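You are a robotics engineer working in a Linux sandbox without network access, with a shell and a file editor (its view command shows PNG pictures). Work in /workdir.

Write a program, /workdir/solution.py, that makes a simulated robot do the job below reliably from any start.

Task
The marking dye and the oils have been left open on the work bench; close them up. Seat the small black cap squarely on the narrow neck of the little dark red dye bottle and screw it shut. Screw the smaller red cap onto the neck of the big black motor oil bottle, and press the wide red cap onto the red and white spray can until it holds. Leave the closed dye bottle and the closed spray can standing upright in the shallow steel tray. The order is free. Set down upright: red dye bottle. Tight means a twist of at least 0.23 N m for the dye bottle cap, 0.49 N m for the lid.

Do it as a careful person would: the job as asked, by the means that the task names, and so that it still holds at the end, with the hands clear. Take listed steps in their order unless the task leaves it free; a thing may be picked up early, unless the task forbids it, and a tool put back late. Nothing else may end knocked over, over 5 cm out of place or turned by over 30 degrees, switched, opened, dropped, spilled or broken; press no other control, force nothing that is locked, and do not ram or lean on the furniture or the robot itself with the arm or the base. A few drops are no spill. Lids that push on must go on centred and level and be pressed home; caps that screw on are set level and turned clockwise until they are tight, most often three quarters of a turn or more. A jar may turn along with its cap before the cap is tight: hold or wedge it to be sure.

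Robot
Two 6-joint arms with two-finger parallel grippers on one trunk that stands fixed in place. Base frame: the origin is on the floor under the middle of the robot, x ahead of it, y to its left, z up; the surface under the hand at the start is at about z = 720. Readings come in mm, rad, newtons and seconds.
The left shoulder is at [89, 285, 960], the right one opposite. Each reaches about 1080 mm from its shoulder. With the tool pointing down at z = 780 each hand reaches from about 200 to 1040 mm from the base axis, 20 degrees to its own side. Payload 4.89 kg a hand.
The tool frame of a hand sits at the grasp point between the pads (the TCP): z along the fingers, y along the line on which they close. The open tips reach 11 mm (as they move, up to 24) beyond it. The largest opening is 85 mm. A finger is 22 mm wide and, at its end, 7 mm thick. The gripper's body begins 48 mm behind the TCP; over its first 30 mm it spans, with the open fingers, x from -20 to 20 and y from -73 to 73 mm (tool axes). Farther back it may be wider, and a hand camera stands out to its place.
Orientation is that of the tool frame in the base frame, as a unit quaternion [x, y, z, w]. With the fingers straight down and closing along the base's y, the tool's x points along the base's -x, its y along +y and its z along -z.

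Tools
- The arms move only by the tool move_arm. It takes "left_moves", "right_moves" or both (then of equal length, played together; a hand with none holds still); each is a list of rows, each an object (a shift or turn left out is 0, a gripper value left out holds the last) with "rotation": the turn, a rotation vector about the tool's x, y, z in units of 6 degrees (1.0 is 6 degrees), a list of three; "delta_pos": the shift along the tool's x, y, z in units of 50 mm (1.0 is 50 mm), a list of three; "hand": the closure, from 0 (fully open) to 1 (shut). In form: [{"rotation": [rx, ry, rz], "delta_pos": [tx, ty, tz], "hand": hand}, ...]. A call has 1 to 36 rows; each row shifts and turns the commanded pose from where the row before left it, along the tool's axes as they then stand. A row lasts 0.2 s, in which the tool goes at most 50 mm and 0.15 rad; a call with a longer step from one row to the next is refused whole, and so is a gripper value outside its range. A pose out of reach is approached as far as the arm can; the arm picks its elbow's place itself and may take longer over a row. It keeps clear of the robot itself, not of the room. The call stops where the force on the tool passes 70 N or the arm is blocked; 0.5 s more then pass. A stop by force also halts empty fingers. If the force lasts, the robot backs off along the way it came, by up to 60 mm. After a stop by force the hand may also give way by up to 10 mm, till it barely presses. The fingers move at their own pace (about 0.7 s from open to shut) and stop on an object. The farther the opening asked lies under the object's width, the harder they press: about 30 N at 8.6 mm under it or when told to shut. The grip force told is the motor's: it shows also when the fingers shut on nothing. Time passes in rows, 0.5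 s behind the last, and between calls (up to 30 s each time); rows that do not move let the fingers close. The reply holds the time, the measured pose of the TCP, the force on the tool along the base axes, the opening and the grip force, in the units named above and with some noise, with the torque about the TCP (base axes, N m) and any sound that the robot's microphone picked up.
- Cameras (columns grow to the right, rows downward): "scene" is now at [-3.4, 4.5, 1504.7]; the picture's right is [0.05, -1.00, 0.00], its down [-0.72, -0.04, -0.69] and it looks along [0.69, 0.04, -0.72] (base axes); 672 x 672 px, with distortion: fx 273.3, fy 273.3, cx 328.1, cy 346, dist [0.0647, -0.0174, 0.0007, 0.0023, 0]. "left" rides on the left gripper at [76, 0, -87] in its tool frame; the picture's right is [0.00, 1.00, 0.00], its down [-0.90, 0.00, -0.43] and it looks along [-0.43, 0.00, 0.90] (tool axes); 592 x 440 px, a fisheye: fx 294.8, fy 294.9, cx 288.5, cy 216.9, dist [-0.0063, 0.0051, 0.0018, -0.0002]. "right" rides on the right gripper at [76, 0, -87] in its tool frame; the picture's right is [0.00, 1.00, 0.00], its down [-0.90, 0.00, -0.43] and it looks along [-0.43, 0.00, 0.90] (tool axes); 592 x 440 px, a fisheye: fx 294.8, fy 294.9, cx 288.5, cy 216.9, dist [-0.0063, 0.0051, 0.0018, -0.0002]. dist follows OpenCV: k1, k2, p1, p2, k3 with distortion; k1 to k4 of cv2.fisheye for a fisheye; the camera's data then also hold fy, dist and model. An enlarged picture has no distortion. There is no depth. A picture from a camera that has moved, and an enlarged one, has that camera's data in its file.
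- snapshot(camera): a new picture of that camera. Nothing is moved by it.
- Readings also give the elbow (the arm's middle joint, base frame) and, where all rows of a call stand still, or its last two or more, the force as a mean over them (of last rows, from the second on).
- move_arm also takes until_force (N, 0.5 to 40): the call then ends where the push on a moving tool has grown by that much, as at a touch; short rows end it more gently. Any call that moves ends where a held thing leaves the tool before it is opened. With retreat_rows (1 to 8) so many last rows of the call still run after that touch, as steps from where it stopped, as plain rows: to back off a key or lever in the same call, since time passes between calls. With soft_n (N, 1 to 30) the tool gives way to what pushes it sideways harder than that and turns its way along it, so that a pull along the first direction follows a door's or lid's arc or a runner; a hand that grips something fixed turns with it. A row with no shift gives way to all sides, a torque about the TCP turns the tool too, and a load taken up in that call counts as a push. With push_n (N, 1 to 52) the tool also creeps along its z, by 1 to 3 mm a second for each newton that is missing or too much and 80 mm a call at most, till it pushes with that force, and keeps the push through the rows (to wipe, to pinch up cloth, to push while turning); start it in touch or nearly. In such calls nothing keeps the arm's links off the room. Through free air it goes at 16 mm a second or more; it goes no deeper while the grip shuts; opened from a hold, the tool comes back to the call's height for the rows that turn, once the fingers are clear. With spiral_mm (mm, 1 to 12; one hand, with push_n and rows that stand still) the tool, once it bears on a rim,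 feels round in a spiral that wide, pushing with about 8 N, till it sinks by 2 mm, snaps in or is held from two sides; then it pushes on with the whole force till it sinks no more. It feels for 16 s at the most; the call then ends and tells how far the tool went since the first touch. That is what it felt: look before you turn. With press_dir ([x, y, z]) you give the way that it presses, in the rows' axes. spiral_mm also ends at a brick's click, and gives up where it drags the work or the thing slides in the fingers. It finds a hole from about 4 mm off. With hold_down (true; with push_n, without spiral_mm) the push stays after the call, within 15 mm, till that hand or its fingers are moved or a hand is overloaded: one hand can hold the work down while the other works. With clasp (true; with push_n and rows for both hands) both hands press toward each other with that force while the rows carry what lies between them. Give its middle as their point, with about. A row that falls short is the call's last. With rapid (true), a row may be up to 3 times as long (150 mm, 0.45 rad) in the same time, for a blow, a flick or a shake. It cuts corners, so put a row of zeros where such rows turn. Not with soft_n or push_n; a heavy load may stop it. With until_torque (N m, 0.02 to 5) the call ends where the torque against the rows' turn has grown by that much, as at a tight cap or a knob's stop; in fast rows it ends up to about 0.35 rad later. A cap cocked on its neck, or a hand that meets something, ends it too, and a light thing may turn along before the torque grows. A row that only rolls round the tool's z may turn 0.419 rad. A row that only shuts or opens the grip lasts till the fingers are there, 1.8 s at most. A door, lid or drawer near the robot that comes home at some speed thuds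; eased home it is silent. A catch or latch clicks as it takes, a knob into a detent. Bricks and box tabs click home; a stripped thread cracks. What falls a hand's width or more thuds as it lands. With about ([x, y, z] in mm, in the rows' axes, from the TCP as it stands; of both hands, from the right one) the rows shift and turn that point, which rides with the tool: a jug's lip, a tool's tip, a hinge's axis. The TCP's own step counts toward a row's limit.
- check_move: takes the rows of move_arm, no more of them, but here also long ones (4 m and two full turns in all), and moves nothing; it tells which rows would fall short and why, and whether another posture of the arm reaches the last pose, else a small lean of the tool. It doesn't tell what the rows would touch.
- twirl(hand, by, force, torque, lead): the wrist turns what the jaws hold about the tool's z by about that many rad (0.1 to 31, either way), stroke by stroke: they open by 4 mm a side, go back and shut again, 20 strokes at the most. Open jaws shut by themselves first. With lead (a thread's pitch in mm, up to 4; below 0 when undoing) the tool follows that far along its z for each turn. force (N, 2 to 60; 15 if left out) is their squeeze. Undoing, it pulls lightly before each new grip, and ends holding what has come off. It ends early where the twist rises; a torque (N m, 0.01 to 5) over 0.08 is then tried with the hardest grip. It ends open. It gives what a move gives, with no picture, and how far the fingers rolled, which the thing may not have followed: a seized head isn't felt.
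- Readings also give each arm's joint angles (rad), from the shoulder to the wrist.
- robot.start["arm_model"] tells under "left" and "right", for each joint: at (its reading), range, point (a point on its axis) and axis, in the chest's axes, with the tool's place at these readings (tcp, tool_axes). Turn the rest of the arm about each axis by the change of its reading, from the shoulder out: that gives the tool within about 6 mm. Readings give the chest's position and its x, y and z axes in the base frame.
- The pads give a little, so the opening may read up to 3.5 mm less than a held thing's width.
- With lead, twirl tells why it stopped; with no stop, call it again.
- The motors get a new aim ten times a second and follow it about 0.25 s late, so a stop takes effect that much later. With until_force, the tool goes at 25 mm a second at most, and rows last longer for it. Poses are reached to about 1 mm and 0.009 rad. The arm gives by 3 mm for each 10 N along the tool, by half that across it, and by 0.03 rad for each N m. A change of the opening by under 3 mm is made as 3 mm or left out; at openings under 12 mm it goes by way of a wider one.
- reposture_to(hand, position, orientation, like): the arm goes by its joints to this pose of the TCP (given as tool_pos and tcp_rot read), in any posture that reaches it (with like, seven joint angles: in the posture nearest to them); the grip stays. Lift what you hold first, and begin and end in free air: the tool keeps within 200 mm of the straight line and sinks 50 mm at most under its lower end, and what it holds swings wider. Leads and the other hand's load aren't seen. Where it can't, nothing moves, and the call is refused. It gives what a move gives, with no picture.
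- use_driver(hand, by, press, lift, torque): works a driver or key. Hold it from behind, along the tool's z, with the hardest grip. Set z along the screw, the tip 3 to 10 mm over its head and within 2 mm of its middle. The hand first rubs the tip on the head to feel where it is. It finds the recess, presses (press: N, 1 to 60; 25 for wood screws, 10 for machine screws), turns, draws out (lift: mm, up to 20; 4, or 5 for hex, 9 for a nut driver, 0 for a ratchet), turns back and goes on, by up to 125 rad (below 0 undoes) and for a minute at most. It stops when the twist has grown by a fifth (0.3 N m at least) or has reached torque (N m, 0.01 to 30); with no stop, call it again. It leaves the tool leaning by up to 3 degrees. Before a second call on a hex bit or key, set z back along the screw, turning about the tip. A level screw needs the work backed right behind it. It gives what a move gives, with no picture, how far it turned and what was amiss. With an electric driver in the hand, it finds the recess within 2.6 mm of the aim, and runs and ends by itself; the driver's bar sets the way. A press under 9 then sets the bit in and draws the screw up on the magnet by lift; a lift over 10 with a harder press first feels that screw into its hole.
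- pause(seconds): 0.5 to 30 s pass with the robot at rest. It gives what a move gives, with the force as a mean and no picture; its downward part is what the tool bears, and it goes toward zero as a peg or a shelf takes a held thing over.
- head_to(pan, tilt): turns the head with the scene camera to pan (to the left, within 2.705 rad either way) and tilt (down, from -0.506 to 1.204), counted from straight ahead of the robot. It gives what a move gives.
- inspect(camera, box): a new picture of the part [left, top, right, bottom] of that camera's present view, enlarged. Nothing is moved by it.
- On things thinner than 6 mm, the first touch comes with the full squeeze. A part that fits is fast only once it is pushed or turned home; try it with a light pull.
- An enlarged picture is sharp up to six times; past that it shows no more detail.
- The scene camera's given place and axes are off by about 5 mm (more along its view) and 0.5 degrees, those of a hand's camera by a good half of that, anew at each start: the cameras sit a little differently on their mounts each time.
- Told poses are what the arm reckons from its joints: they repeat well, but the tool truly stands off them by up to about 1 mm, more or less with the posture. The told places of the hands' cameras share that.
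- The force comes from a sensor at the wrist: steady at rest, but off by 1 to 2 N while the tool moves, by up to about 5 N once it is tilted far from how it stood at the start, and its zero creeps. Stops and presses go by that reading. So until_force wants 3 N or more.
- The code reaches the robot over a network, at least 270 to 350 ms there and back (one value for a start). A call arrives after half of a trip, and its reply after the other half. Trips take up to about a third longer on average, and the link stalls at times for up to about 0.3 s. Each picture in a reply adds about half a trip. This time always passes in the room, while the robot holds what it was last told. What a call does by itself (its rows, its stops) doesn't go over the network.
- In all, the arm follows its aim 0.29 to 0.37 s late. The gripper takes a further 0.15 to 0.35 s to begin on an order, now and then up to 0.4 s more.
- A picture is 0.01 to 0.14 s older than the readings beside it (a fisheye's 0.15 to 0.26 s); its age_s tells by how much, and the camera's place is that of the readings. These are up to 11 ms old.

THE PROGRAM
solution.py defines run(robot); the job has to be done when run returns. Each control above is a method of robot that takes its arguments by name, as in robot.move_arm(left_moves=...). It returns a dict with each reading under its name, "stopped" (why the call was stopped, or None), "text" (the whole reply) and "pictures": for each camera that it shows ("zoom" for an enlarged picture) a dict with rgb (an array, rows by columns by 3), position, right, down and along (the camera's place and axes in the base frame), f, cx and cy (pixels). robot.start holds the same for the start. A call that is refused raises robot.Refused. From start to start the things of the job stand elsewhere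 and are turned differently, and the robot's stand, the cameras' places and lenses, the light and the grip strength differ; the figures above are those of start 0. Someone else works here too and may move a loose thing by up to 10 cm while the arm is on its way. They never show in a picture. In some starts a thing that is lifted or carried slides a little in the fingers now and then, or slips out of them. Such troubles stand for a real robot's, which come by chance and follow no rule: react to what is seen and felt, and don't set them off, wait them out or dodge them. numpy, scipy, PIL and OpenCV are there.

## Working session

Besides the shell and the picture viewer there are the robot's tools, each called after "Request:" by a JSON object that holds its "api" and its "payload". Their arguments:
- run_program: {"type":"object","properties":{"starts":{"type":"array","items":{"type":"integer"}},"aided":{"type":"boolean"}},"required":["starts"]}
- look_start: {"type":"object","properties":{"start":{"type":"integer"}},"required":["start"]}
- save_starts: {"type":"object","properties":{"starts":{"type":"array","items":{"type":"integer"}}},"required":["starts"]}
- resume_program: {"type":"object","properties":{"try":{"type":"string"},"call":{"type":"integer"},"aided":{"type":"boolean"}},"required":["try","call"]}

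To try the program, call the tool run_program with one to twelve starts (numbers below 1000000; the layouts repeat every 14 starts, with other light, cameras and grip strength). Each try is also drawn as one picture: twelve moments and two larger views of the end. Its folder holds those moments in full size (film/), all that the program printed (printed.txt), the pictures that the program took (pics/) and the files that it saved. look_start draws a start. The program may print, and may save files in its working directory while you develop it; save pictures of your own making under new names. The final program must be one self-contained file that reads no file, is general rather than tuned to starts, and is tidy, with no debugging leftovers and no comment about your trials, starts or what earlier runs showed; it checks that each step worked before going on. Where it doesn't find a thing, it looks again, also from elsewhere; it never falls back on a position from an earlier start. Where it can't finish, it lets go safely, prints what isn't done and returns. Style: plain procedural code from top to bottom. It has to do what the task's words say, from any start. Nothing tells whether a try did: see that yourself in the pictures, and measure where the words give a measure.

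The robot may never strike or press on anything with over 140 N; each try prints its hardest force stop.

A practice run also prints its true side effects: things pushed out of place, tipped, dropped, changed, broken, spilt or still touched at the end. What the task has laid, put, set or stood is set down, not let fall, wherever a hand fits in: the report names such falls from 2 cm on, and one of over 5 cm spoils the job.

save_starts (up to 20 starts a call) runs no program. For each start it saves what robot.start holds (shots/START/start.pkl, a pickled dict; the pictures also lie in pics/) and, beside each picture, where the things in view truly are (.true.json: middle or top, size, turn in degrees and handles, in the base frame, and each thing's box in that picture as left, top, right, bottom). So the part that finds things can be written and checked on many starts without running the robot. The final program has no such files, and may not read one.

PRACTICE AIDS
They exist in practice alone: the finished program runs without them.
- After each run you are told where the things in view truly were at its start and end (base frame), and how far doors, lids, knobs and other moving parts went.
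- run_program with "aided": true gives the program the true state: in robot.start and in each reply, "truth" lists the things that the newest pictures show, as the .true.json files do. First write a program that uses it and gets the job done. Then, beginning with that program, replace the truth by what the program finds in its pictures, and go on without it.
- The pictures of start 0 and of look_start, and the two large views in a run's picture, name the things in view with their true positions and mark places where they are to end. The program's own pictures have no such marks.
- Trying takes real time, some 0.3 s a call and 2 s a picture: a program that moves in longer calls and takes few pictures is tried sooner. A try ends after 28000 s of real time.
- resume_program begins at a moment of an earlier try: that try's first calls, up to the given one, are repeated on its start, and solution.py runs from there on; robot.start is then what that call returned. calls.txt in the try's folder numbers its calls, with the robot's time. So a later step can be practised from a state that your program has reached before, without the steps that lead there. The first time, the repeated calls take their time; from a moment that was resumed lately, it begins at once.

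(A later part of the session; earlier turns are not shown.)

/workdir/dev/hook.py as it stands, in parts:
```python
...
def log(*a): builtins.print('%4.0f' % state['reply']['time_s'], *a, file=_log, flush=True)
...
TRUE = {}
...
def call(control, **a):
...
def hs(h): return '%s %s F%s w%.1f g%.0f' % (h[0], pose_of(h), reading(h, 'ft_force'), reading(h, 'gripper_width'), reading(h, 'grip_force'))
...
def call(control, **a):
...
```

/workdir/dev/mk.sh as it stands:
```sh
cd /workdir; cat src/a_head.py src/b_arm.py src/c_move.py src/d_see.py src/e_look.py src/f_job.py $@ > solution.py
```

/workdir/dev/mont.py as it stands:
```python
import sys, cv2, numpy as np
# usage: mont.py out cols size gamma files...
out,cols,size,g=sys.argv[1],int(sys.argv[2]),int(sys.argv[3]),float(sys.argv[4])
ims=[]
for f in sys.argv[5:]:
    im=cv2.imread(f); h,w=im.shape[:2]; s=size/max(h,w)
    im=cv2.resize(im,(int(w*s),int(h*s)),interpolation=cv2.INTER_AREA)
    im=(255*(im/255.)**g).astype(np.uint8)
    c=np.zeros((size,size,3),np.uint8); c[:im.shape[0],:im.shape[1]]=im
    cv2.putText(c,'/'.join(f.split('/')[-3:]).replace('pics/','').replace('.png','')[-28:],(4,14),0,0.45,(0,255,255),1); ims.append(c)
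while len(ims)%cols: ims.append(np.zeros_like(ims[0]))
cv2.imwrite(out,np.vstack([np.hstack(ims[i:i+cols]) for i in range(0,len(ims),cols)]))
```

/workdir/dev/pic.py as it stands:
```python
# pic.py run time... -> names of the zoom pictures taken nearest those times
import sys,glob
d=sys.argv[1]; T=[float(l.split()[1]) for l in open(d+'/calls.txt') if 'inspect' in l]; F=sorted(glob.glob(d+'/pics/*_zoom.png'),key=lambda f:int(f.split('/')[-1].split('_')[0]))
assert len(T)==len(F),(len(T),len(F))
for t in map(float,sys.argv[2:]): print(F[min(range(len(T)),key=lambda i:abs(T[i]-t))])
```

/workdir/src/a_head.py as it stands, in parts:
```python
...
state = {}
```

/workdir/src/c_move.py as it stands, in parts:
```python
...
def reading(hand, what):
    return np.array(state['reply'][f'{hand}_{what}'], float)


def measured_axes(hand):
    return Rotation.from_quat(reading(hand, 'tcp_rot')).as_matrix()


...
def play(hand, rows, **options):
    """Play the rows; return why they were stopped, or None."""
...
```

```bash
cd /workdir; python dev/sum.py runs/026_*; grep "touch\|pull" runs/026_*/log.txt | cut -c1-100
```

```text
026_start32 t 1076 err0.7 tw 0.34 0.80 pulls c5 (2.5) o16 o0 d7 (1.0) d-1 (1.6) low l:can* 0.53; c:closed dye 0.53; s:closed can 0.00; t:tray* 0.75
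      186 SLID can cap [-0.9  0.4  5.1] tilt 0 r [ 409.6 -267.7  960.7   59.9   -7.2] F[ 0.4 -0.6  0.3] w61.9 g7
      447 heard pop, thud
      447 STOP stopped in row 8 (right hand): the held thing left the tool; the commanded pose is now the measured 
      447 LEFT stopped in row 8 (right hand): the held thing left the tool; the commanded pose is now the measured 
      447 SLID can [101.3  13.1  64.9] tilt 0 r [ 409.5 -272.3  951.3   79.7  -59.9] F[ 2.  -2.5 -0.4] w32.6 g2
      447 PRINT stand_in_tray: the right hand was stopped: stopped in row 8 (right hand): the held thing left the tool; the commanded pose is now the measu
      447 == stand_in_tray can False 
      448 grip can False r [ 409.5 -272.3  951.3   79.7  -59.9] F[ 2.5 -2.9  0.3] w0.0 g25
      498 survey closed oil 0.64, closed can 0.03, closed can* 0.19, closed dye 0.67, closed can 0.00, closed can* 0.06, tray 0.75, closed can 0.03, closed
      522 PRINT stand_in_tray: the can is not where it was
      522 == stand_in_tray can False closed can 0.00
      567 survey closed oil 0.63, closed can 0.03, closed can* 0.15, closed dye 0.69, closed can 0.00, closed can* 0.06, tray 0.74, closed can 0.03, closed
      591 PRINT stand_in_tray: the can is not where it was
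      591 == stand_in_tray can False closed can 0.00
      636 survey closed oil 0.63, closed can 0.03, closed can* 0.18, closed dye 0.70, closed can 0.00, closed can* 0.06, tray 0.75, closed can 0.03, closed
      659 PRINT stand_in_tray: the can is not where it was
      659 == stand_in_tray can False closed can 0.00
      703 survey closed oil 0.63, closed can 0.03, closed can* 0.17, closed dye 0.68, closed can 0.00, closed can* 0.06, tray 0.76, closed can 0.03, closed
      855 survey closed oil 0.63, closed can 0.03, closed can* 0.17, closed dye 0.70, closed can 0.00, closed can* 0.06, tray 0.75, closed can 0.03, closed
      974 survey closed oil 0.64, closed can 0.03, closed can* 0.19, closed can 0.00, closed can* 0.06, closed can 0.03, closed can* 0.06, closed can 0.04,
     1076 PRINT Not done: stand the spray can in the tray
 195 touch can [ 0.4 -0.1  4.8] tilt 1
 207 pull True 2.5 r [ 410.3 -266.9  898.    59.9   -6.8] F[ 0.4 -1.6  0.1] w64.9 g29
 277 touch oil [ 1.  -2.9 15.6] tilt 0
 282 pull False 0.6 l [ 377.9 -147.9  973.4 -170.    -0.1] F[ 1.  -0.2 -0.3] w38.8 g29
 292 touch oil [0.1 0.1 0.2] tilt 0
 363 touch dye [-1.1 -2.7  7.1] tilt 0
 368 pull False 1.0 l [378.7 249.3 888.7 160.1   0.2] F[ 0.3  0.1 -0.4] w27.5 g30
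 378 touch dye [ 0.2 -0.5 -0.6] tilt 0
 384 pull True 1.6 l [380.5 251.7 876.7 160.1   0.2] F[ 0.6 -0.3  0.1] w27.5 g30
```

```bash
cd /workdir; awk '$1>405 && $1<500' runs/026_start32/log.txt | cut -c1-420; tail -1 runs/026_start32/log.txt; F="$(python dev/pic.py runs/026_start32 432 462 470 480 490 521)"; python dev/mont.py dev/a.png 3 420 0.8 $F
```

```text
 427 locate r can [ 410.5 -266.5    0. ] err [ 0.5 -0.5] z985 closed can 0.85, closed can 0.85
 435 confirm closed can 0.68
 440 feel False r [ 410.3 -272.6  830.9   79.9  -60.2] F[ 2.2 -2.5 -1. ] w84.7 g0 short 1.1
 444 grip can True r [ 409.9 -272.5  831.1   79.8  -60. ] F[ 2.3 -4.2  0.2] w65.6 g29
 447 heard pop, thud
 447 STOP stopped in row 8 (right hand): the held thing left the tool; the commanded pose is now the measured 
 447 LEFT stopped in row 8 (right hand): the held thing left the tool; the commanded pose is now the measured 
 447 SLID can [101.3  13.1  64.9] tilt 0 r [ 409.5 -272.3  951.3   79.7  -59.9] F[ 2.  -2.5 -0.4] w32.6 g2
 447 PRINT stand_in_tray: the right hand was stopped: stopped in row 8 (right hand): the held thing left the tool; the commanded pose is now the measured one
 447 == stand_in_tray can False 
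 448 grip can False r [ 409.5 -272.3  951.3   79.7  -59.9] F[ 2.5 -2.9  0.3] w0.0 g25
 498 survey closed oil 0.64, closed can 0.03, closed can* 0.19, closed dye 0.67, closed can 0.00, closed can* 0.06, tray 0.75, closed can 0.03, closed can* 0.05, closed can 0.04, closed can* 0.17, closed can 0.00, closed can* 0.13, closed can 0.03, closed can* 0.07
1076 END {'dye': ([921.0, 238.0, 793.0], 0), 'tray': ([863.0, 234.0, 731.0], 0), 'oil': ([376.0, -146.0, 831.0], 0), 'can': ([399.0, -259.0, 801.0], 0), 'can cap': ([689.0, -212.0, 764.0], 90), 'oil cap': ([376.0, -146.0, 936.0], 0), 'dye cap': ([921.0, 238.0, 860.0], 0)}
```

View /workdir/dev/a.png

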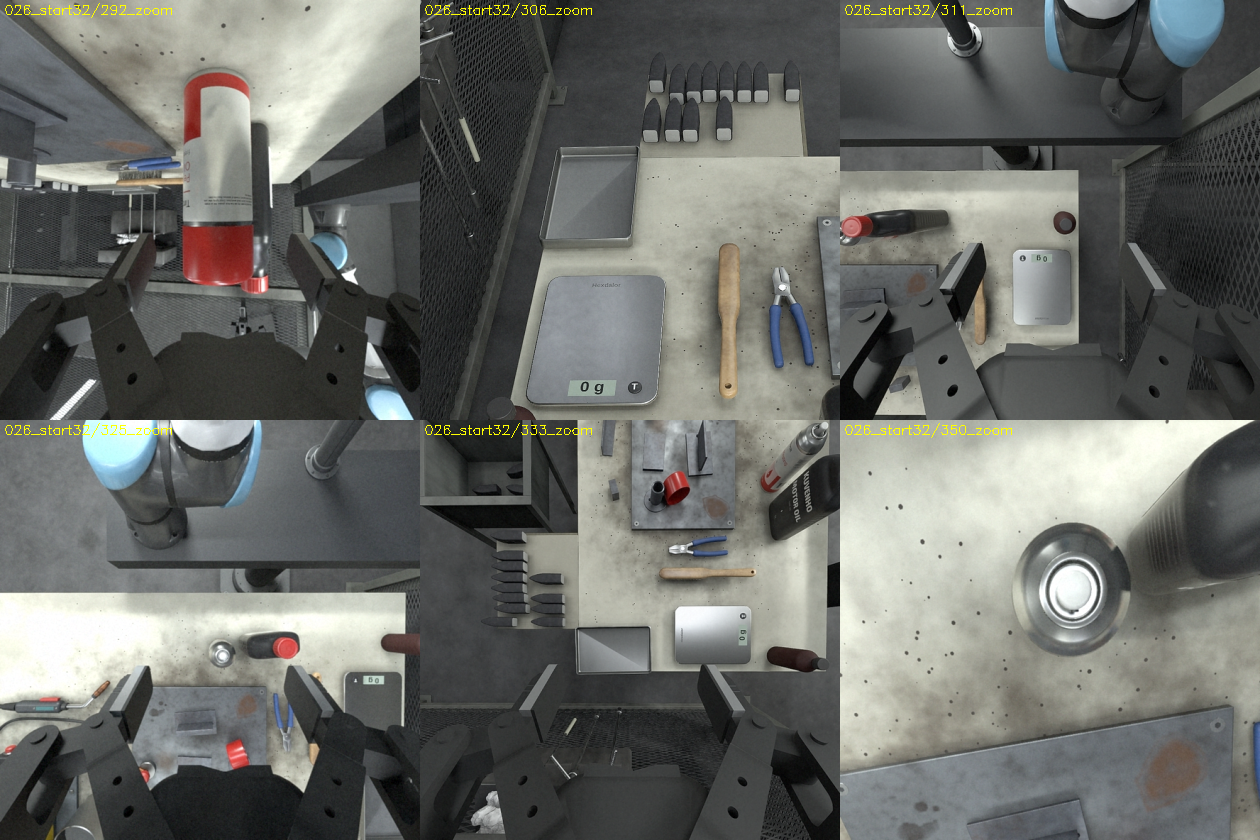

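```bash
cd /workdir; awk '$2>438 && $2<449' runs/026_start32/calls.txt; cat > dev/x1.py <<'EOF'
def run(robot):
    state.update(robot=robot, reply=robot.start, places={}, closed=set(), stowed=set(), bare=[], held=None)
    h = 'right'
    def rep(tag):
        t = TRUE.get('can', {}); c = TRUE.get('can cap', {})
        log(tag, hs(h), 'T', reading(h, 'torque') * 10, t.get('centre'), t.get('tilt'), c.get('centre'), state['reply'].get('stopped'))
    call('pause', seconds=0.6); rep('p')
    for k in range(12):
        play(h, [{'delta_pos': (measured_axes(h)[2] * 5 / 50).tolist()}] * 2); rep('m')
EOF
sh dev/mk.sh dev/hook.py dev/x1.py
```

```text
254 439.8 s move_arm
255 442.6 s move_arm
256 444.1 s pause
257 446.7 s move_arm
258 448.2 s pause
```

Request:
{"api": "resume_program", "payload": {"try": "runs/026_start32", "call": 255, "aided": true}}

```text
start 32: the program ran to its end; ended at 463 s after 13 calls; force stops 0; side effects: lubricant/cap is still touched; picture: runs/027_start32/film.png
truly, at the start (base frame, mm): marking dye bottle middle [380.0, 252.0, 789.0], turned 131.0 degrees; steel parts tray middle [863.0, 234.0, 731.0], turned 1.0 degrees; motor oil bottle middle [377.0, -145.0, 831.0], turned 96.0 degrees; penetrating oil can middle [410.0, -267.0, 801.0], turned 86.0 degrees; worn dressing stone middle [865.0, 525.0, 1059.0], turned -65.0 degrees; bench scale middle [574.0, 190.0, 729.0], turned -90.0 degrees; long tee wrench middle [853.0, 454.0, 790.0], turned -104.0 degrees; worn dressing stone middle [880.0, 600.0, 1055.0], turned -100.0 degrees; bench scale tare button middle [488.0, 135.0, 739.0], slid to -0.0 (shut 0.0, open 2.0); middle tee wrench middle [930.0, 444.0, 805.0], turned -52.0 degrees; worn dressing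 stone middle [965.0, 555.0, 1057.0], turned -55.0 degrees; wire brush middle [599.0, 15.0, 740.0], turned 0.0 degrees; grease tin lid middle [865.0, 612.0, 926.0], turned -90.0 degrees; steel tee bracket middle [615.0, -330.0, 757.0], turned -86.0 degrees
truly, at the end (base frame, mm): marking dye bottle middle [380.0, 252.0, 789.0], turned 131.0 degrees; steel parts tray middle [863.0, 234.0, 731.0], turned 1.0 degrees; motor oil bottle middle [376.0, -145.0, 831.0], turned 96.0 degrees; penetrating oil can middle [412.0, -263.0, 871.0], turned 83.0 degrees; lid middle [411.0, -262.0, 943.0], turned -67.0 degrees; lid middle [376.0, -145.0, 938.0], turned -90.0 degrees; steel tee bracket middle [615.0, -330.0, 757.0], turned -86.0 degrees; pliers middle [616.0, -73.0, 728.0], turned 5.0 degrees; feed slide switch middle [75.0, 591.0, 1105.0], turned to 0.0 degrees (shut 0.0, open 90.0); steel pipe foot middle [740.0, -200.0, 759.0], turned -90.0 degrees; steel base plate middle [745.0, -335.0, 736.0], turned -93.0 degrees; dye bottle cap middle [380.0, 252.0, 858.0], turned -109.0 degrees; wire brush middle [599.0, 15.0, 740.0], turned 0.0 degrees; earth magnet middle [748.0, -476.0, 755.0], turned -115.0 degrees
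truly, parts that move: bench scale tare button slides from 0 (shut) to 2 (open) mm: -0 at the start, -0 to -0 on the way, -0 at the end; feed slide switch turns from 0 (shut) to 90 (open) degrees: 0 at the start, 0 to 0 on the way, 0 at the end
```

```bash
cd /workdir; cat runs/027_*/log.txt | cut -c1-200
```

```text
 444 p r [ 409.8 -272.6  831.2   79.8  -60. ] F[ 2.2 -4.1  0.2] w65.6 g30 T [3.  1.6 4.1] [411.0, -266.0, 801.0] 0 [411.0, -266.0, 873.0] None
 446 m r [ 409.8 -272.3  841.    79.8  -60. ] F[ 2.2 -3.1 -3.4] w65.6 g30 T [2.4 1.7 3.4] [411.0, -266.0, 811.0] 0 [411.0, -266.0, 883.0] None
 447 m r [ 409.8 -272.1  851.4   79.8  -60. ] F[ 1.9 -3.  -3.3] w65.6 g30 T [2.2 1.3 3.1] [411.0, -266.0, 821.0] 0 [411.0, -266.0, 893.0] None
 449 m r [ 409.9 -272.7  861.6   79.7  -60. ] F[ 1.8 -2.7 -0.6] w65.6 g29 T [2.8 1.1 3.2] [412.0, -263.0, 801.0] 0 [412.0, -263.0, 873.0] None
 451 m r [ 409.6 -272.6  871.    79.7  -60. ] F[ 2.7 -2.7 -4. ] w65.6 g29 T [2.7 1.9 3.9] [411.0, -262.0, 810.0] 0 [411.0, -262.0, 882.0] None
 453 m r [ 409.8 -272.5  881.4   79.8  -59.9] F[ 2.5 -2.5 -4. ] w64.9 g30 T [2.6 1.5 3.9] [413.0, -262.0, 802.0] 1 [412.0, -262.0, 874.0] None
 454 m r [ 409.8 -272.4  890.7   79.8  -59.9] F[ 2.5 -3.1 -3.3] w64.9 g29 T [2.3 1.8 3.7] [413.0, -262.0, 811.0] 1 [411.0, -261.0, 883.0] None
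 456 m r [ 409.9 -273.   900.5   79.8  -59.9] F[ 2.  -3.4 -4.4] w64.9 g29 T [3.8 1.2 3.4] [413.0, -263.0, 821.0] 1 [412.0, -262.0, 893.0] None
 457 m r [ 409.7 -272.7  910.8   79.8  -59.9] F[ 2.4 -3.3 -3.3] w64.9 g29 T [2.4 1.6 3.7] [413.0, -262.0, 831.0] 1 [411.0, -262.0, 903.0] None
 458 m r [ 409.5 -272.3  920.3   79.8  -59.9] F[ 3.  -3.  -4.1] w64.9 g30 T [3.2 2.1 4.4] [413.0, -262.0, 841.0] 1 [411.0, -261.0, 913.0] None
 460 m r [ 409.4 -272.5  930.9   79.8  -59.9] F[ 2.6 -3.1 -3.7] w64.9 g30 T [2.6 1.8 4. ] [413.0, -262.0, 851.0] 1 [411.0, -261.0, 924.0] None
 461 m r [ 409.1 -272.9  940.7   79.8  -59.9] F[ 3.1 -3.  -4.3] w64.9 g29 T [3.4 2.  4.5] [412.0, -263.0, 861.0] 1 [411.0, -262.0, 933.0] None
 463 m r [ 409.2 -272.9  950.6   79.8  -59.9] F[ 2.4 -2.8 -3.8] w64.9 g29 T [2.8 1.6 3.6] [412.0, -263.0, 871.0] 1 [411.0, -262.0, 943.0] None
```

```bash
cd /workdir; ls; ls dev src runs | head -100; wc -l src/*
```

```text
dev
pics
runs
shots
solution.py
src
start0
dev:
a.png
aid.py
aid2.py
b.png
base.py
cand.py
caps.json
data.py
e1.py
e10.py
e2.py
e3.py
e4.py
e5.py
e6.py
e7.py
e8.py
e9.py
held.py
hook.py
lg.sh
log.py
looks.py
mk.sh
mk_aided.sh
mock.py
mont.py
old
ov.py
p1.py
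pic.py
scenes0.png
scenes12.png
scenes4.png
scenes8.png
sh.py
sum.py
t1.py
t2.py
t3.py
t4.py
t5.py
t6.py
v1.py
v2.py
v3.py
vis0.py
why.py
x1.py

runs:
002_start3
003_start3
004_start0
005_start0
006_start0
007_start0
008_start10
009_start11
010_start0
011_start0
013_start0
013_start1
013_start10
013_start12
013_start3
013_start4
013_start8
013_start9
014_start5
015_start5
016_start5
017_start5
018_start5
019_start14
019_start15
019_start17
019_start18
019_start24
020_start28
020_start29
020_start30
020_start31
020_start32
020_start33
020_start34
021_start35
021_start36
022_start35
022_start36
023_start17
023_start31
023_start32
023_start37
023_start38
023_start39
024_start31
024_start32
025_start31
   71 src/a_head.py
  133 src/b_arm.py
  183 src/c_move.py
  134 src/d_see.py
  156 src/e_look.py
  436 src/f_job.py
 1113 total
```

```bash
cd /workdir; cat src/a_head.py src/b_arm.py src/c_move.py
```

```text
"""Cap the dye bottle, the motor oil bottle and the spray can; stand the dye bottle and the can in the tray.

Lengths are in mm and angles in degrees, in the base frame. A hand's pose is (x, y, z, yaw, tilt): at
yaw 0 and tilt 0 the fingers point down with the camera on the robot's side, and a positive tilt swings
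the fingers toward the camera's side. A thing's place is (x, y, yaw) on the bench. Heights of things count
from the bench.
"""
import cv2
import numpy as np
from scipy import spatial
from scipy.spatial.transform import Rotation

BENCH = 720.0
UP = np.array([0.0, 0.0, 1.0])
SIDE = {'left': 1.0, 'right': -1.0}
OTHER = {'left': 'right', 'right': 'left'}
PARKED = {'left': (420.0, 440.0, 1230.0, 0.0, 0.0), 'right': (480.0, -380.0, 1150.0, 0.0, 0.0)}
CAMERA_ON_TOOL = np.array([76.0, 0.0, -87.0])
CAMERA_AXES = np.array([[0.0, 1.0, 0.0], [-0.902, 0.0, -0.431], [-0.431, 0.0, 0.902]])
YAWS = np.arange(-260.0, 261.0, 10.0)
ROOMY, NARROW = 25.0, 3.0  # gaps to other things: ample, and the least that will do
LIFT = 120.0               # clears the clutter even if the carried thing slides down in the fingers
TRAY_FLOOR = 4.0
THREAD_PITCH = 3.5

WIDTH = {'dye cap': 28, 'oil cap': 40, 'can cap': 66, 'dye': 56, 'oil': 58, 'can': 66}
HEIGHT = {'dye cap': 14, 'oil cap': 22, 'can cap': 46, 'dye': 139, 'oil': 223, 'can': 162}
TIP_HEIGHT = {'dye cap': 1.0, 'oil cap': 3.0, 'can cap': 25.0}  # of the fingertips, over a gripped cap's rim
SEATED = {'dye': 132.0, 'oil': 207.5, 'can': 131.0}             # of the rim of a cap that is set on
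TIGHT = {'dye': 0.23, 'oil': 0.49}                              # N m
# Where to take a body: heights and tilts to steady it, pairs of height and tilt to carry it.
HOLDS = {'dye': ((70, 88), (-70, 70, 80, 90)), 'oil': ((90, 120, 145), (-80, -65, -50, 50, 65, 80))}
CARRIES = {'dye': ((74, -45), (86, -60), (74, 45), (74, 62)), 'can': ((108, -60), (112, -70), (100, 62))}

# The room that each thing takes, with its cap on, as upright prisms: (height, half length, half width, corner).
BULK = {
    'dye cap': [(14, 14, 14, 14)], 'oil cap': [(22, 20, 20, 20)], 'can cap': [(46, 33, 33, 33)],
    'dye': [(108, 28, 28, 28), (121, 21, 21, 21), (147, 14, 14, 14)],
    'can': [(176, 33, 33, 33)],
    'oil': [(175, 58.5, 29, 14), (195, 45, 26, 16), (232, 20, 20, 20)],
    'tray': [(22, 110, 70, 6)],
}

# How things look, in level sections: (height, radius) or (height, half length, half width, corner).
# body: sections that span the outline; rims: further edges; paint: (colour, slope of the surface, section);
# rings: (height, least radius, greatest radius) of the circles that show from straight above.
DYE_LOOK = {'body': [(0, 25), (3, 27.5), (102, 28), (133, 12.5)], 'rings': (102, 26, 30),
            'paint': [('maroon', 40, (109, 24)), ('maroon', 0, (50, 28))]}
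OIL_BODY = [(0, 53, 22, 14), (152, 57, 25, 16), (174, 47, 24, 16)]
LOOKS = {
    'dye cap': {'body': [(0, 14), (14, 14)], 'rings': (14, 12, 15),
                'paint': [('black', 90, (14, 9)), ('bench', 90, (7, 24))]},
    'oil cap': {'body': [(0, 19.5), (21, 18.7)], 'rings': (21, 15, 20.5),
                'paint': [('red', 90, (22, 15)), ('bench', 90, (11, 32))]},
    'can cap': {'body': [(0, 33), (44, 31)], 'rings': (44, 27, 33),
                'paint': [('red', 90, (46, 27)), ('reddish', 0, (25, 30))]},
    'dye': DYE_LOOK,
    'closed dye': DYE_LOOK,
    'can': {'body': [(0, 32), (118, 32.5), (135, 28)], 'rims': [(151, 15), (161, 8)], 'rings': (151, 6, 18),
            'paint': [('steel', 70, (142, 18)), ('neutral', 0, (85, 30)), ('reddish', 0, (6, 31))]},
    'closed can': {'body': [(130, 33), (174, 31.3)], 'rings': (174, 27, 33.5),
                   'paint': [('red', 90, (176, 27)), ('reddish', 0, (150, 30)), ('neutral', 0, (85, 30))]},
    'oil': {'body': OIL_BODY, 'rims': [(219, 15.8)], 'rings': (219, 14, 18),
            'paint': [('black', 45, (166, 49, 22, 16)), ('black', 0, (135, 57, 25, 16))]},
    'closed oil': {'body': OIL_BODY, 'rims': [(226, 18.7)], 'rings': (226, 15, 20.5),
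                   'paint': [('black', 0, (135, 57, 25, 16)), ('red', 90, (227, 15))]},
    'tray': {'body': [(0, 106, 66, 6), (22, 109, 69, 6)], 'rims': [(22, 109, 69, 6)],
             'paint': [('steel', 90, (4, 80, 40, 6))]},
}

state = {}


# ---------------------------------------------------------------- the arms and the room around them

def unit(v):
    return v / np.maximum(np.linalg.norm(v, axis=-1, keepdims=True), 1e-9)


def wrapped(angle, period=360.0):
    return (angle + period / 2) % period - period / 2


def tool_axes(poses):
    """The tool's x, y and z axes, as the columns of a matrix for each pose."""
    yaw, tilt = np.radians(poses[..., 3]), np.radians(poses[..., 4])[..., None]
    ahead = np.stack([-np.cos(yaw), -np.sin(yaw), 0 * yaw], axis=-1)
    x = ahead * np.cos(tilt) + UP * np.sin(tilt)
    z = ahead * np.sin(tilt) - UP * np.cos(tilt)
    return np.stack([x, np.cross(z, x), z], axis=-1)


def moved(pose, x=0.0, y=0.0, z=0.0, yaw=0.0, ahead=0.0):
    """The pose shifted along the base's axes and along the fingers, and turned about the vertical."""
    pose = np.asarray(pose, float)
    return pose + [x, y, z, yaw, 0.0] + np.append(ahead * tool_axes(pose)[:, 2], [0.0, 0.0])


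def shoulder(hand):
    return np.array([60.0, 420.0 * SIDE[hand], 960.0])


def heading(hand, wrist):
    """The direction of the plane in which the arm bends, in rad."""
    reach = wrist - shoulder(hand)
    span = np.maximum(np.hypot(reach[..., 0], reach[..., 1]), 134.0)
    return np.arctan2(reach[..., 1], reach[..., 0]) + SIDE[hand] * np.arcsin(134.0 / span)


def tip_reach(opening):
    """How far the fingertips stand beyond the TCP."""
    return float(np.interp(opening, (14, 28, 40, 50, 66, 76, 85), (24.3, 23.8, 22.6, 21.0, 17.4, 14.4, 11.0)))


def hand_balls(opening):
    """Balls (x, y, z, radius) in the tool's axes that cover the fingers, and those that cover the rest."""
    tip, half = tip_reach(opening), opening / 2
    finger = [(7, half + 4, tip - 4, 4), (7, half + 4, tip - 14, 4), (6, half + 7, tip - 26, 7),
              (10, half + 7, tip - 42, 9), (8, half + 21, tip - 54, 10), (8, half / 2 + 41, tip - 75, 10),
              (8, half / 3 + 50, tip - 97, 10)]
    fingers = [(sx * x, sy * y, z, r) for x, y, z, r in finger for sx in (-1, 1) for sy in (-1, 1)]
    body = [(x, y, -58, 10) for x in (-10, 10) for y in (-12, 12)] + [(0, y, -82, 22) for y in (-18, 18)]
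    body += [(29 * np.cos(a), 29 * np.sin(a), -112, 9) for a in np.arange(8) * np.pi / 4]
    body += [(-46, y, z, 11) for y in (-9, 9) for z in (-97, -116)] + [(82, 0, -102, 20), (52, 0, -118, 11)]
    body += [(0, 0, z, 40) for z in range(-140, -290, -28)]
    return np.array(fingers, float), np.array(body, float)


def arm_balls(hand, poses, opening):
    """Centres and radii of balls that cover hand and arm, fingers first, and whether each pose is in reach."""
    axes = tool_axes(poses)
    wrist = poses[:, :3] - 242.0 * axes[:, :, 2]
    turn = heading(hand, wrist)
    out = np.stack([np.cos(turn), np.sin(turn), 0 * turn], axis=-1)
    inward = SIDE[hand] * np.cross(out, UP)
    hinge = np.cross(axes[:, :, 2], np.cross(UP, out))
    forearm_end = wrist - 100.0 * unit(hinge) - 134.0 * inward
    line = forearm_end - shoulder(hand)
    span = np.linalg.norm(line, axis=1)
    rise = np.arctan2(line[:, 2], (line * out).sum(axis=1))
    rise += np.arccos(np.clip((425.0 ** 2 + span ** 2 - 392.0 ** 2) / (850.0 * span), -1, 1))
    elbow = shoulder(hand) + 425.0 * (out * np.cos(rise)[:, None] + UP * np.sin(rise)[:, None])
    roll = np.degrees(np.arccos(np.clip(-(axes[:, :, 0] * unit(hinge)).sum(axis=1), -1, 1)))
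    in_reach = (span > 170) & (span < 806) & (np.linalg.norm(hinge, axis=1) > 0.3) & (roll < 168)
    in_reach &= np.abs(poses[:, 3] - np.degrees(turn)) < 180
    links = [(shoulder(hand) + 138 * inward, elbow + 138 * inward, 62, 9), (elbow, forearm_end, 50, 9),
             (forearm_end - 20 * inward, forearm_end + 150 * inward, 44, 5),
             (forearm_end + 134 * inward - 20 * unit(hinge), wrist, 44, 4),
             (shoulder(hand) + 0 * inward, shoulder(hand) + 150 * inward, 66, 4)]
    balls = np.vstack(hand_balls(opening))
    centres = [poses[:, None, :3] + balls[:, :3] @ axes.transpose(0, 2, 1)]
    centres += [np.linspace(a, b, count, axis=1) for a, b, _, count in links]
    radii = np.concatenate([balls[:, 3]] + [np.full(count, r) for _, _, r, count in links])
    return np.concatenate(centres, axis=1), radii, in_reach


def in_plan(points, place):
    """The points' x and y in the axes of a thing at that place."""
    c, s = np.cos(np.radians(place[2])), np.sin(np.radians(place[2]))
    return (points[..., :2] - place[:2]) @ np.array([[c, -s], [s, c]])


def prism_distance(points, place, prism):
    height, length, width, corner = prism
    over = np.abs(in_plan(points, place)) - [length - corner, width - corner]
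    beside = np.linalg.norm(np.maximum(over, 0), axis=-1) + np.minimum(over.max(axis=-1), 0) - corner
    above = points[..., 2] - BENCH - height
    return np.hypot(np.maximum(beside, 0), np.maximum(above, 0)) + np.minimum(np.maximum(beside, above), 0)


def gap_between(centres, radii, their_centres, their_radii):
    """The gap between one arm in each of its poses and the other arm, less the margin that the robot keeps."""
    between = spatial.distance.cdist(centres.reshape(-1, 3), their_centres) - their_radii
    return 2 * ((between.min(axis=1).reshape(len(centres), -1) - radii).min(axis=1) - 12)


def clearance(hand, poses, opening, touching=(), load=(), other_pose=None):
    """The least gap at each pose between the arm, with its load, and all else; -1000 where out of reach.

    The load is a list of balls in the tool's axes. The things named in touching do not count.
    """
    poses = np.atleast_2d(np.asarray(poses, float))
    centres, radii, in_reach = arm_balls(hand, poses, opening)
    fingers, body = (len(balls) for balls in hand_balls(opening))
    x, y, z = np.moveaxis(centres, 2, 0)
    # The bench's low clutter, the cage wall with its shelves and hanging tools, the robot's own plate.
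    gaps = [4 * (z - radii - BENCH - np.where((x > 440) & (y < -60), 68, 38))[:, fingers:], 625 - y - radii,
            np.maximum.reduce([720 - x, 450 - y, z - 1120]) - radii,
            np.maximum.reduce([720 - x, 385 - y, z - 960]) - radii,
            np.hypot(np.maximum(x - 162, 0), np.maximum(z - 798, 0)) - radii]
    own = np.linalg.norm(centres[:, :fingers + body - 4, None] - centres[:, None, -31:-13], axis=3)
    gaps.append((own - radii[:fingers + body - 4, None] - radii[-31:-13]).min(axis=2))
    gaps.append((np.linalg.norm(centres[:, :fingers + body] - centres[:, -1:], axis=2) - radii[:fingers + body] - 66))
    if len(load):
        load = np.asarray(load, float)
        carried = poses[:, None, :3] + load[:, :3] @ tool_axes(poses).transpose(0, 2, 1)
        centres, radii = np.concatenate([centres, carried], axis=1), np.append(radii, load[:, 3])
    for name, place in state['places'].items():
        if name not in touching:
            gaps += [prism_distance(centres, place, prism) - radii for prism in BULK[name]]
    other = OTHER[hand]
    theirs, their_radii, _ = arm_balls(other, np.array([pose_of(other) if other_pose is None else other_pose]), reading(other, 'gripper_width'))
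    gaps.append(gap_between(centres, radii, theirs[0], their_radii)[:, None])
    return np.where(in_reach, np.concatenate(gaps, axis=1).min(axis=1), -1000.0)


# ---------------------------------------------------------------- moving

def call(control, **arguments):
    reply = getattr(state['robot'], control)(**arguments)
    if 'left_tool_pos' in reply:
        state['reply'] = reply
    return reply


def attempt(step, *arguments):
    """Do the step; return whether it worked, and say why if it did not."""
    try:
        step(*arguments)
        return True
    except (RuntimeError, state['robot'].Refused) as trouble:
        print(f'{step.__name__}: {trouble}')
        return False


def reading(hand, what):
    return np.array(state['reply'][f'{hand}_{what}'], float)


def measured_axes(hand):
    return Rotation.from_quat(reading(hand, 'tcp_rot')).as_matrix()


def pose_of(hand):
    position, axes = reading(hand, 'tool_pos'), measured_axes(hand)
    middle = np.degrees(heading(hand, position - 242.0 * axes[:, 2]))
    yaw = middle + wrapped(np.degrees(np.arctan2(-axes[0, 1], axes[1, 1])) - middle)
    return np.append(position, [yaw, np.degrees(np.arctan2(axes[2, 0], -axes[2, 2]))])


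def path_through(corners, step=40.0, turn=7.5):
    """Poses along straight legs from corner to corner, one for each row, easing in and out of each leg."""
    poses = []
    for a, b in zip(corners, corners[1:]):
        change = np.asarray(b, float) - a
        rows = max(np.linalg.norm(change[:3]) / step, np.linalg.norm(change[3:]) / turn)
        count = int(np.ceil(rows)) + (2 if rows > 0.5 else 0)
        pace = np.minimum(1.0, (np.minimum(np.arange(count), np.arange(count)[::-1]) + 1) / 3)
        poses += [a + change * done for done in np.cumsum(pace) / pace.sum()]
    return np.array(poses or [corners[-1]], float)


def rows_along(hand, poses):
    position, axes = reading(hand, 'tool_pos'), measured_axes(hand)
    rows = []
    for pose, next_axes in zip(poses, tool_axes(poses)):
        turn = Rotation.from_matrix(axes.T @ next_axes).as_rotvec(degrees=True)
        rows.append({'rotation': (turn / 6).tolist(), 'delta_pos': (axes.T @ (pose[:3] - position) / 50).tolist()})
        position, axes = pose[:3], next_axes
    return rows


def play(hand, rows, **options):
    """Play the rows; return why they were stopped, or None."""
    for first in range(0, len(rows), 36):
        reply = call('move_arm', **{f'{hand}_moves': rows[first:first + 36]}, **options)
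        if 'out of reach' in reply['text']:
            raise RuntimeError(f'the {hand} hand could not get where it was sent')
        if reply['stopped']:
            return reply['stopped']
    return None


def glide(hand, *corners, step=40.0, turn=7.5):
    """Move through free air along straight legs."""
    stopped = play(hand, rows_along(hand, path_through([pose_of(hand), *corners], step, turn)))
    if stopped:
        raise RuntimeError(f'the {hand} hand was stopped: {stopped}')


def feel(hand, goal, force, step=4.0):
    """Move slowly toward the goal; return whether something was touched on the way."""
    return play(hand, rows_along(hand, path_through([pose_of(hand), goal], step)), until_force=force) is not None


def set_opening(hand, opening):
    play(hand, [{'hand': float(np.clip(1 - opening / 85, 0, 1))}])
    return float(reading(hand, 'gripper_width'))


def ways_between(start, goal, level):
    """Lists of corners to try: straight, over the top at rising heights, then by scattered points."""
    yield [goal]
    for height in (860, 930, 1000, 1060, 1120, 1180):
        up, over = (raised(end, max(0.0, height - end[2])) for end in (start, goal))
        yield [up, over, goal]
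        yield [up, np.append(over[:3], up[3:]), over, goal]
        yield [up, np.append(up[:3], over[3:]), over, goal]
        if not level:
            yield [up, np.append(up[:4], 0.0), np.append(over[:4], 0.0), over, goal]
    scatter = np.random.default_rng(0).normal(size=(120, 2, 5)) * [70, 70, 90, 25, 0 if level else 15]
    scatter[:, :, 2] = np.abs(scatter[:, :, 2])
    for first, second in scatter:
        yield [start + first, goal + second, goal]


def robot_agrees(hand, corners):
    """Whether the robot itself finds the whole way in reach and clear of its own body."""
    poses = path_through([pose_of(hand), *corners])
    poses = poses[::-1][::int(np.ceil(len(poses) / 36))][::-1]
    return 'fall short' not in call('check_move', **{f'{hand}_moves': rows_along(hand, poses)})['text']


def route(hand, goal, start=None, touching=(), load=(), other_pose=None):
    """A way to the goal that keeps clear of everything, as (gap, corners)."""
    def gaps(poses):
        return clearance(hand, poses, float(reading(hand, 'gripper_width')), touching, load, other_pose)
    first, goal = np.asarray(pose_of(hand) if start is None else start, float), np.asarray(goal, float)
    least = min(NARROW, gaps(first)[0] - 3)
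    wanted, best, refusals = gaps([first, goal]).min() - 3, (-np.inf, None), 0
    for tried, corners in enumerate(ways_between(first, goal, len(load) > 0)):
        if gaps(corners).min() > max(best[0], least):
            gap = gaps(path_through([first, *corners], 20.0, 6.0)).min()
            if gap > max(best[0], least):
                if start is None and not robot_agrees(hand, corners):
                    refusals += 1
                else:
                    best = (gap, corners)
        if refusals > 8 or best[0] >= min(wanted, 30 if tried < 25 else 12):
            break
    return best


def travel(hand, goal, load=(), step=40.0):
    _, corners = route(hand, goal, load=load)
    if corners is None:
        raise RuntimeError(f'there is no clear way for the {hand} hand')
    glide(hand, *corners, step=step)


def park(hand):
    if np.abs(pose_of(hand) - PARKED[hand]).max() > 5:
        travel(hand, PARKED[hand])


# ---------------------------------------------------------------- choosing poses

def fan(point, tilts, offset=(0.0, 0.0, 0.0)):
    """Poses from all round and at each tilt that have the point at that offset in the tool's axes."""
    poses = np.array([[*point, yaw, tilt] for tilt in tilts for yaw in YAWS], float)
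    poses[:, :3] -= tool_axes(poses) @ np.asarray(offset, float)
    return poses


def raised(poses, by):
    return poses + np.array([0.0, 0.0, by, 0.0, 0.0])


def backed(poses, by):
    return poses - by * np.concatenate([tool_axes(poses)[..., 2], 0 * poses[..., 3:]], axis=-1)


def merit(hand, stages, opening, touching=(), load=(), alone=False):
    """The least gap over the stages of each way to do a thing; more than ROOMY is no better."""
    other_pose = PARKED[OTHER[hand]] if alone else None
    gaps = [clearance(hand, poses, opening, touching, load, other_pose) for poses in stages]
    return np.minimum(ROOMY, np.min(gaps, axis=0))


def go_to_best(hand, stages, gaps, cost=0.0, load=()):
    """Travel to the first stage of the roomiest way that the hand can get to; return that way's stages."""
    turn = np.abs(stages[0][:, 3] - pose_of(hand)[3])
    order = [k for k in np.argsort(cost + 0.02 * turn - gaps) if gaps[k] > NARROW]
    for k in order[:4] + order[4:60:7]:
        _, corners = route(hand, stages[0][k], load=load)
        if corners is not None and robot_agrees(hand, corners + [poses[k] for poses in stages[1:]]):
            glide(hand, *corners, step=30.0 if len(load) else 40.0)
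            return [poses[k] for poses in stages]
    raise RuntimeError(f'the {hand} hand has no room')


def settle(hand, pose):
    """Go the last short way to the pose and correct what is left over."""
    for _ in range(3):
        if np.linalg.norm(pose_of(hand)[:2] - pose[:2]) < 0.3 and abs(pose_of(hand)[2] - pose[2]) < 1:
            break
        glide(hand, pose, step=15.0)
```

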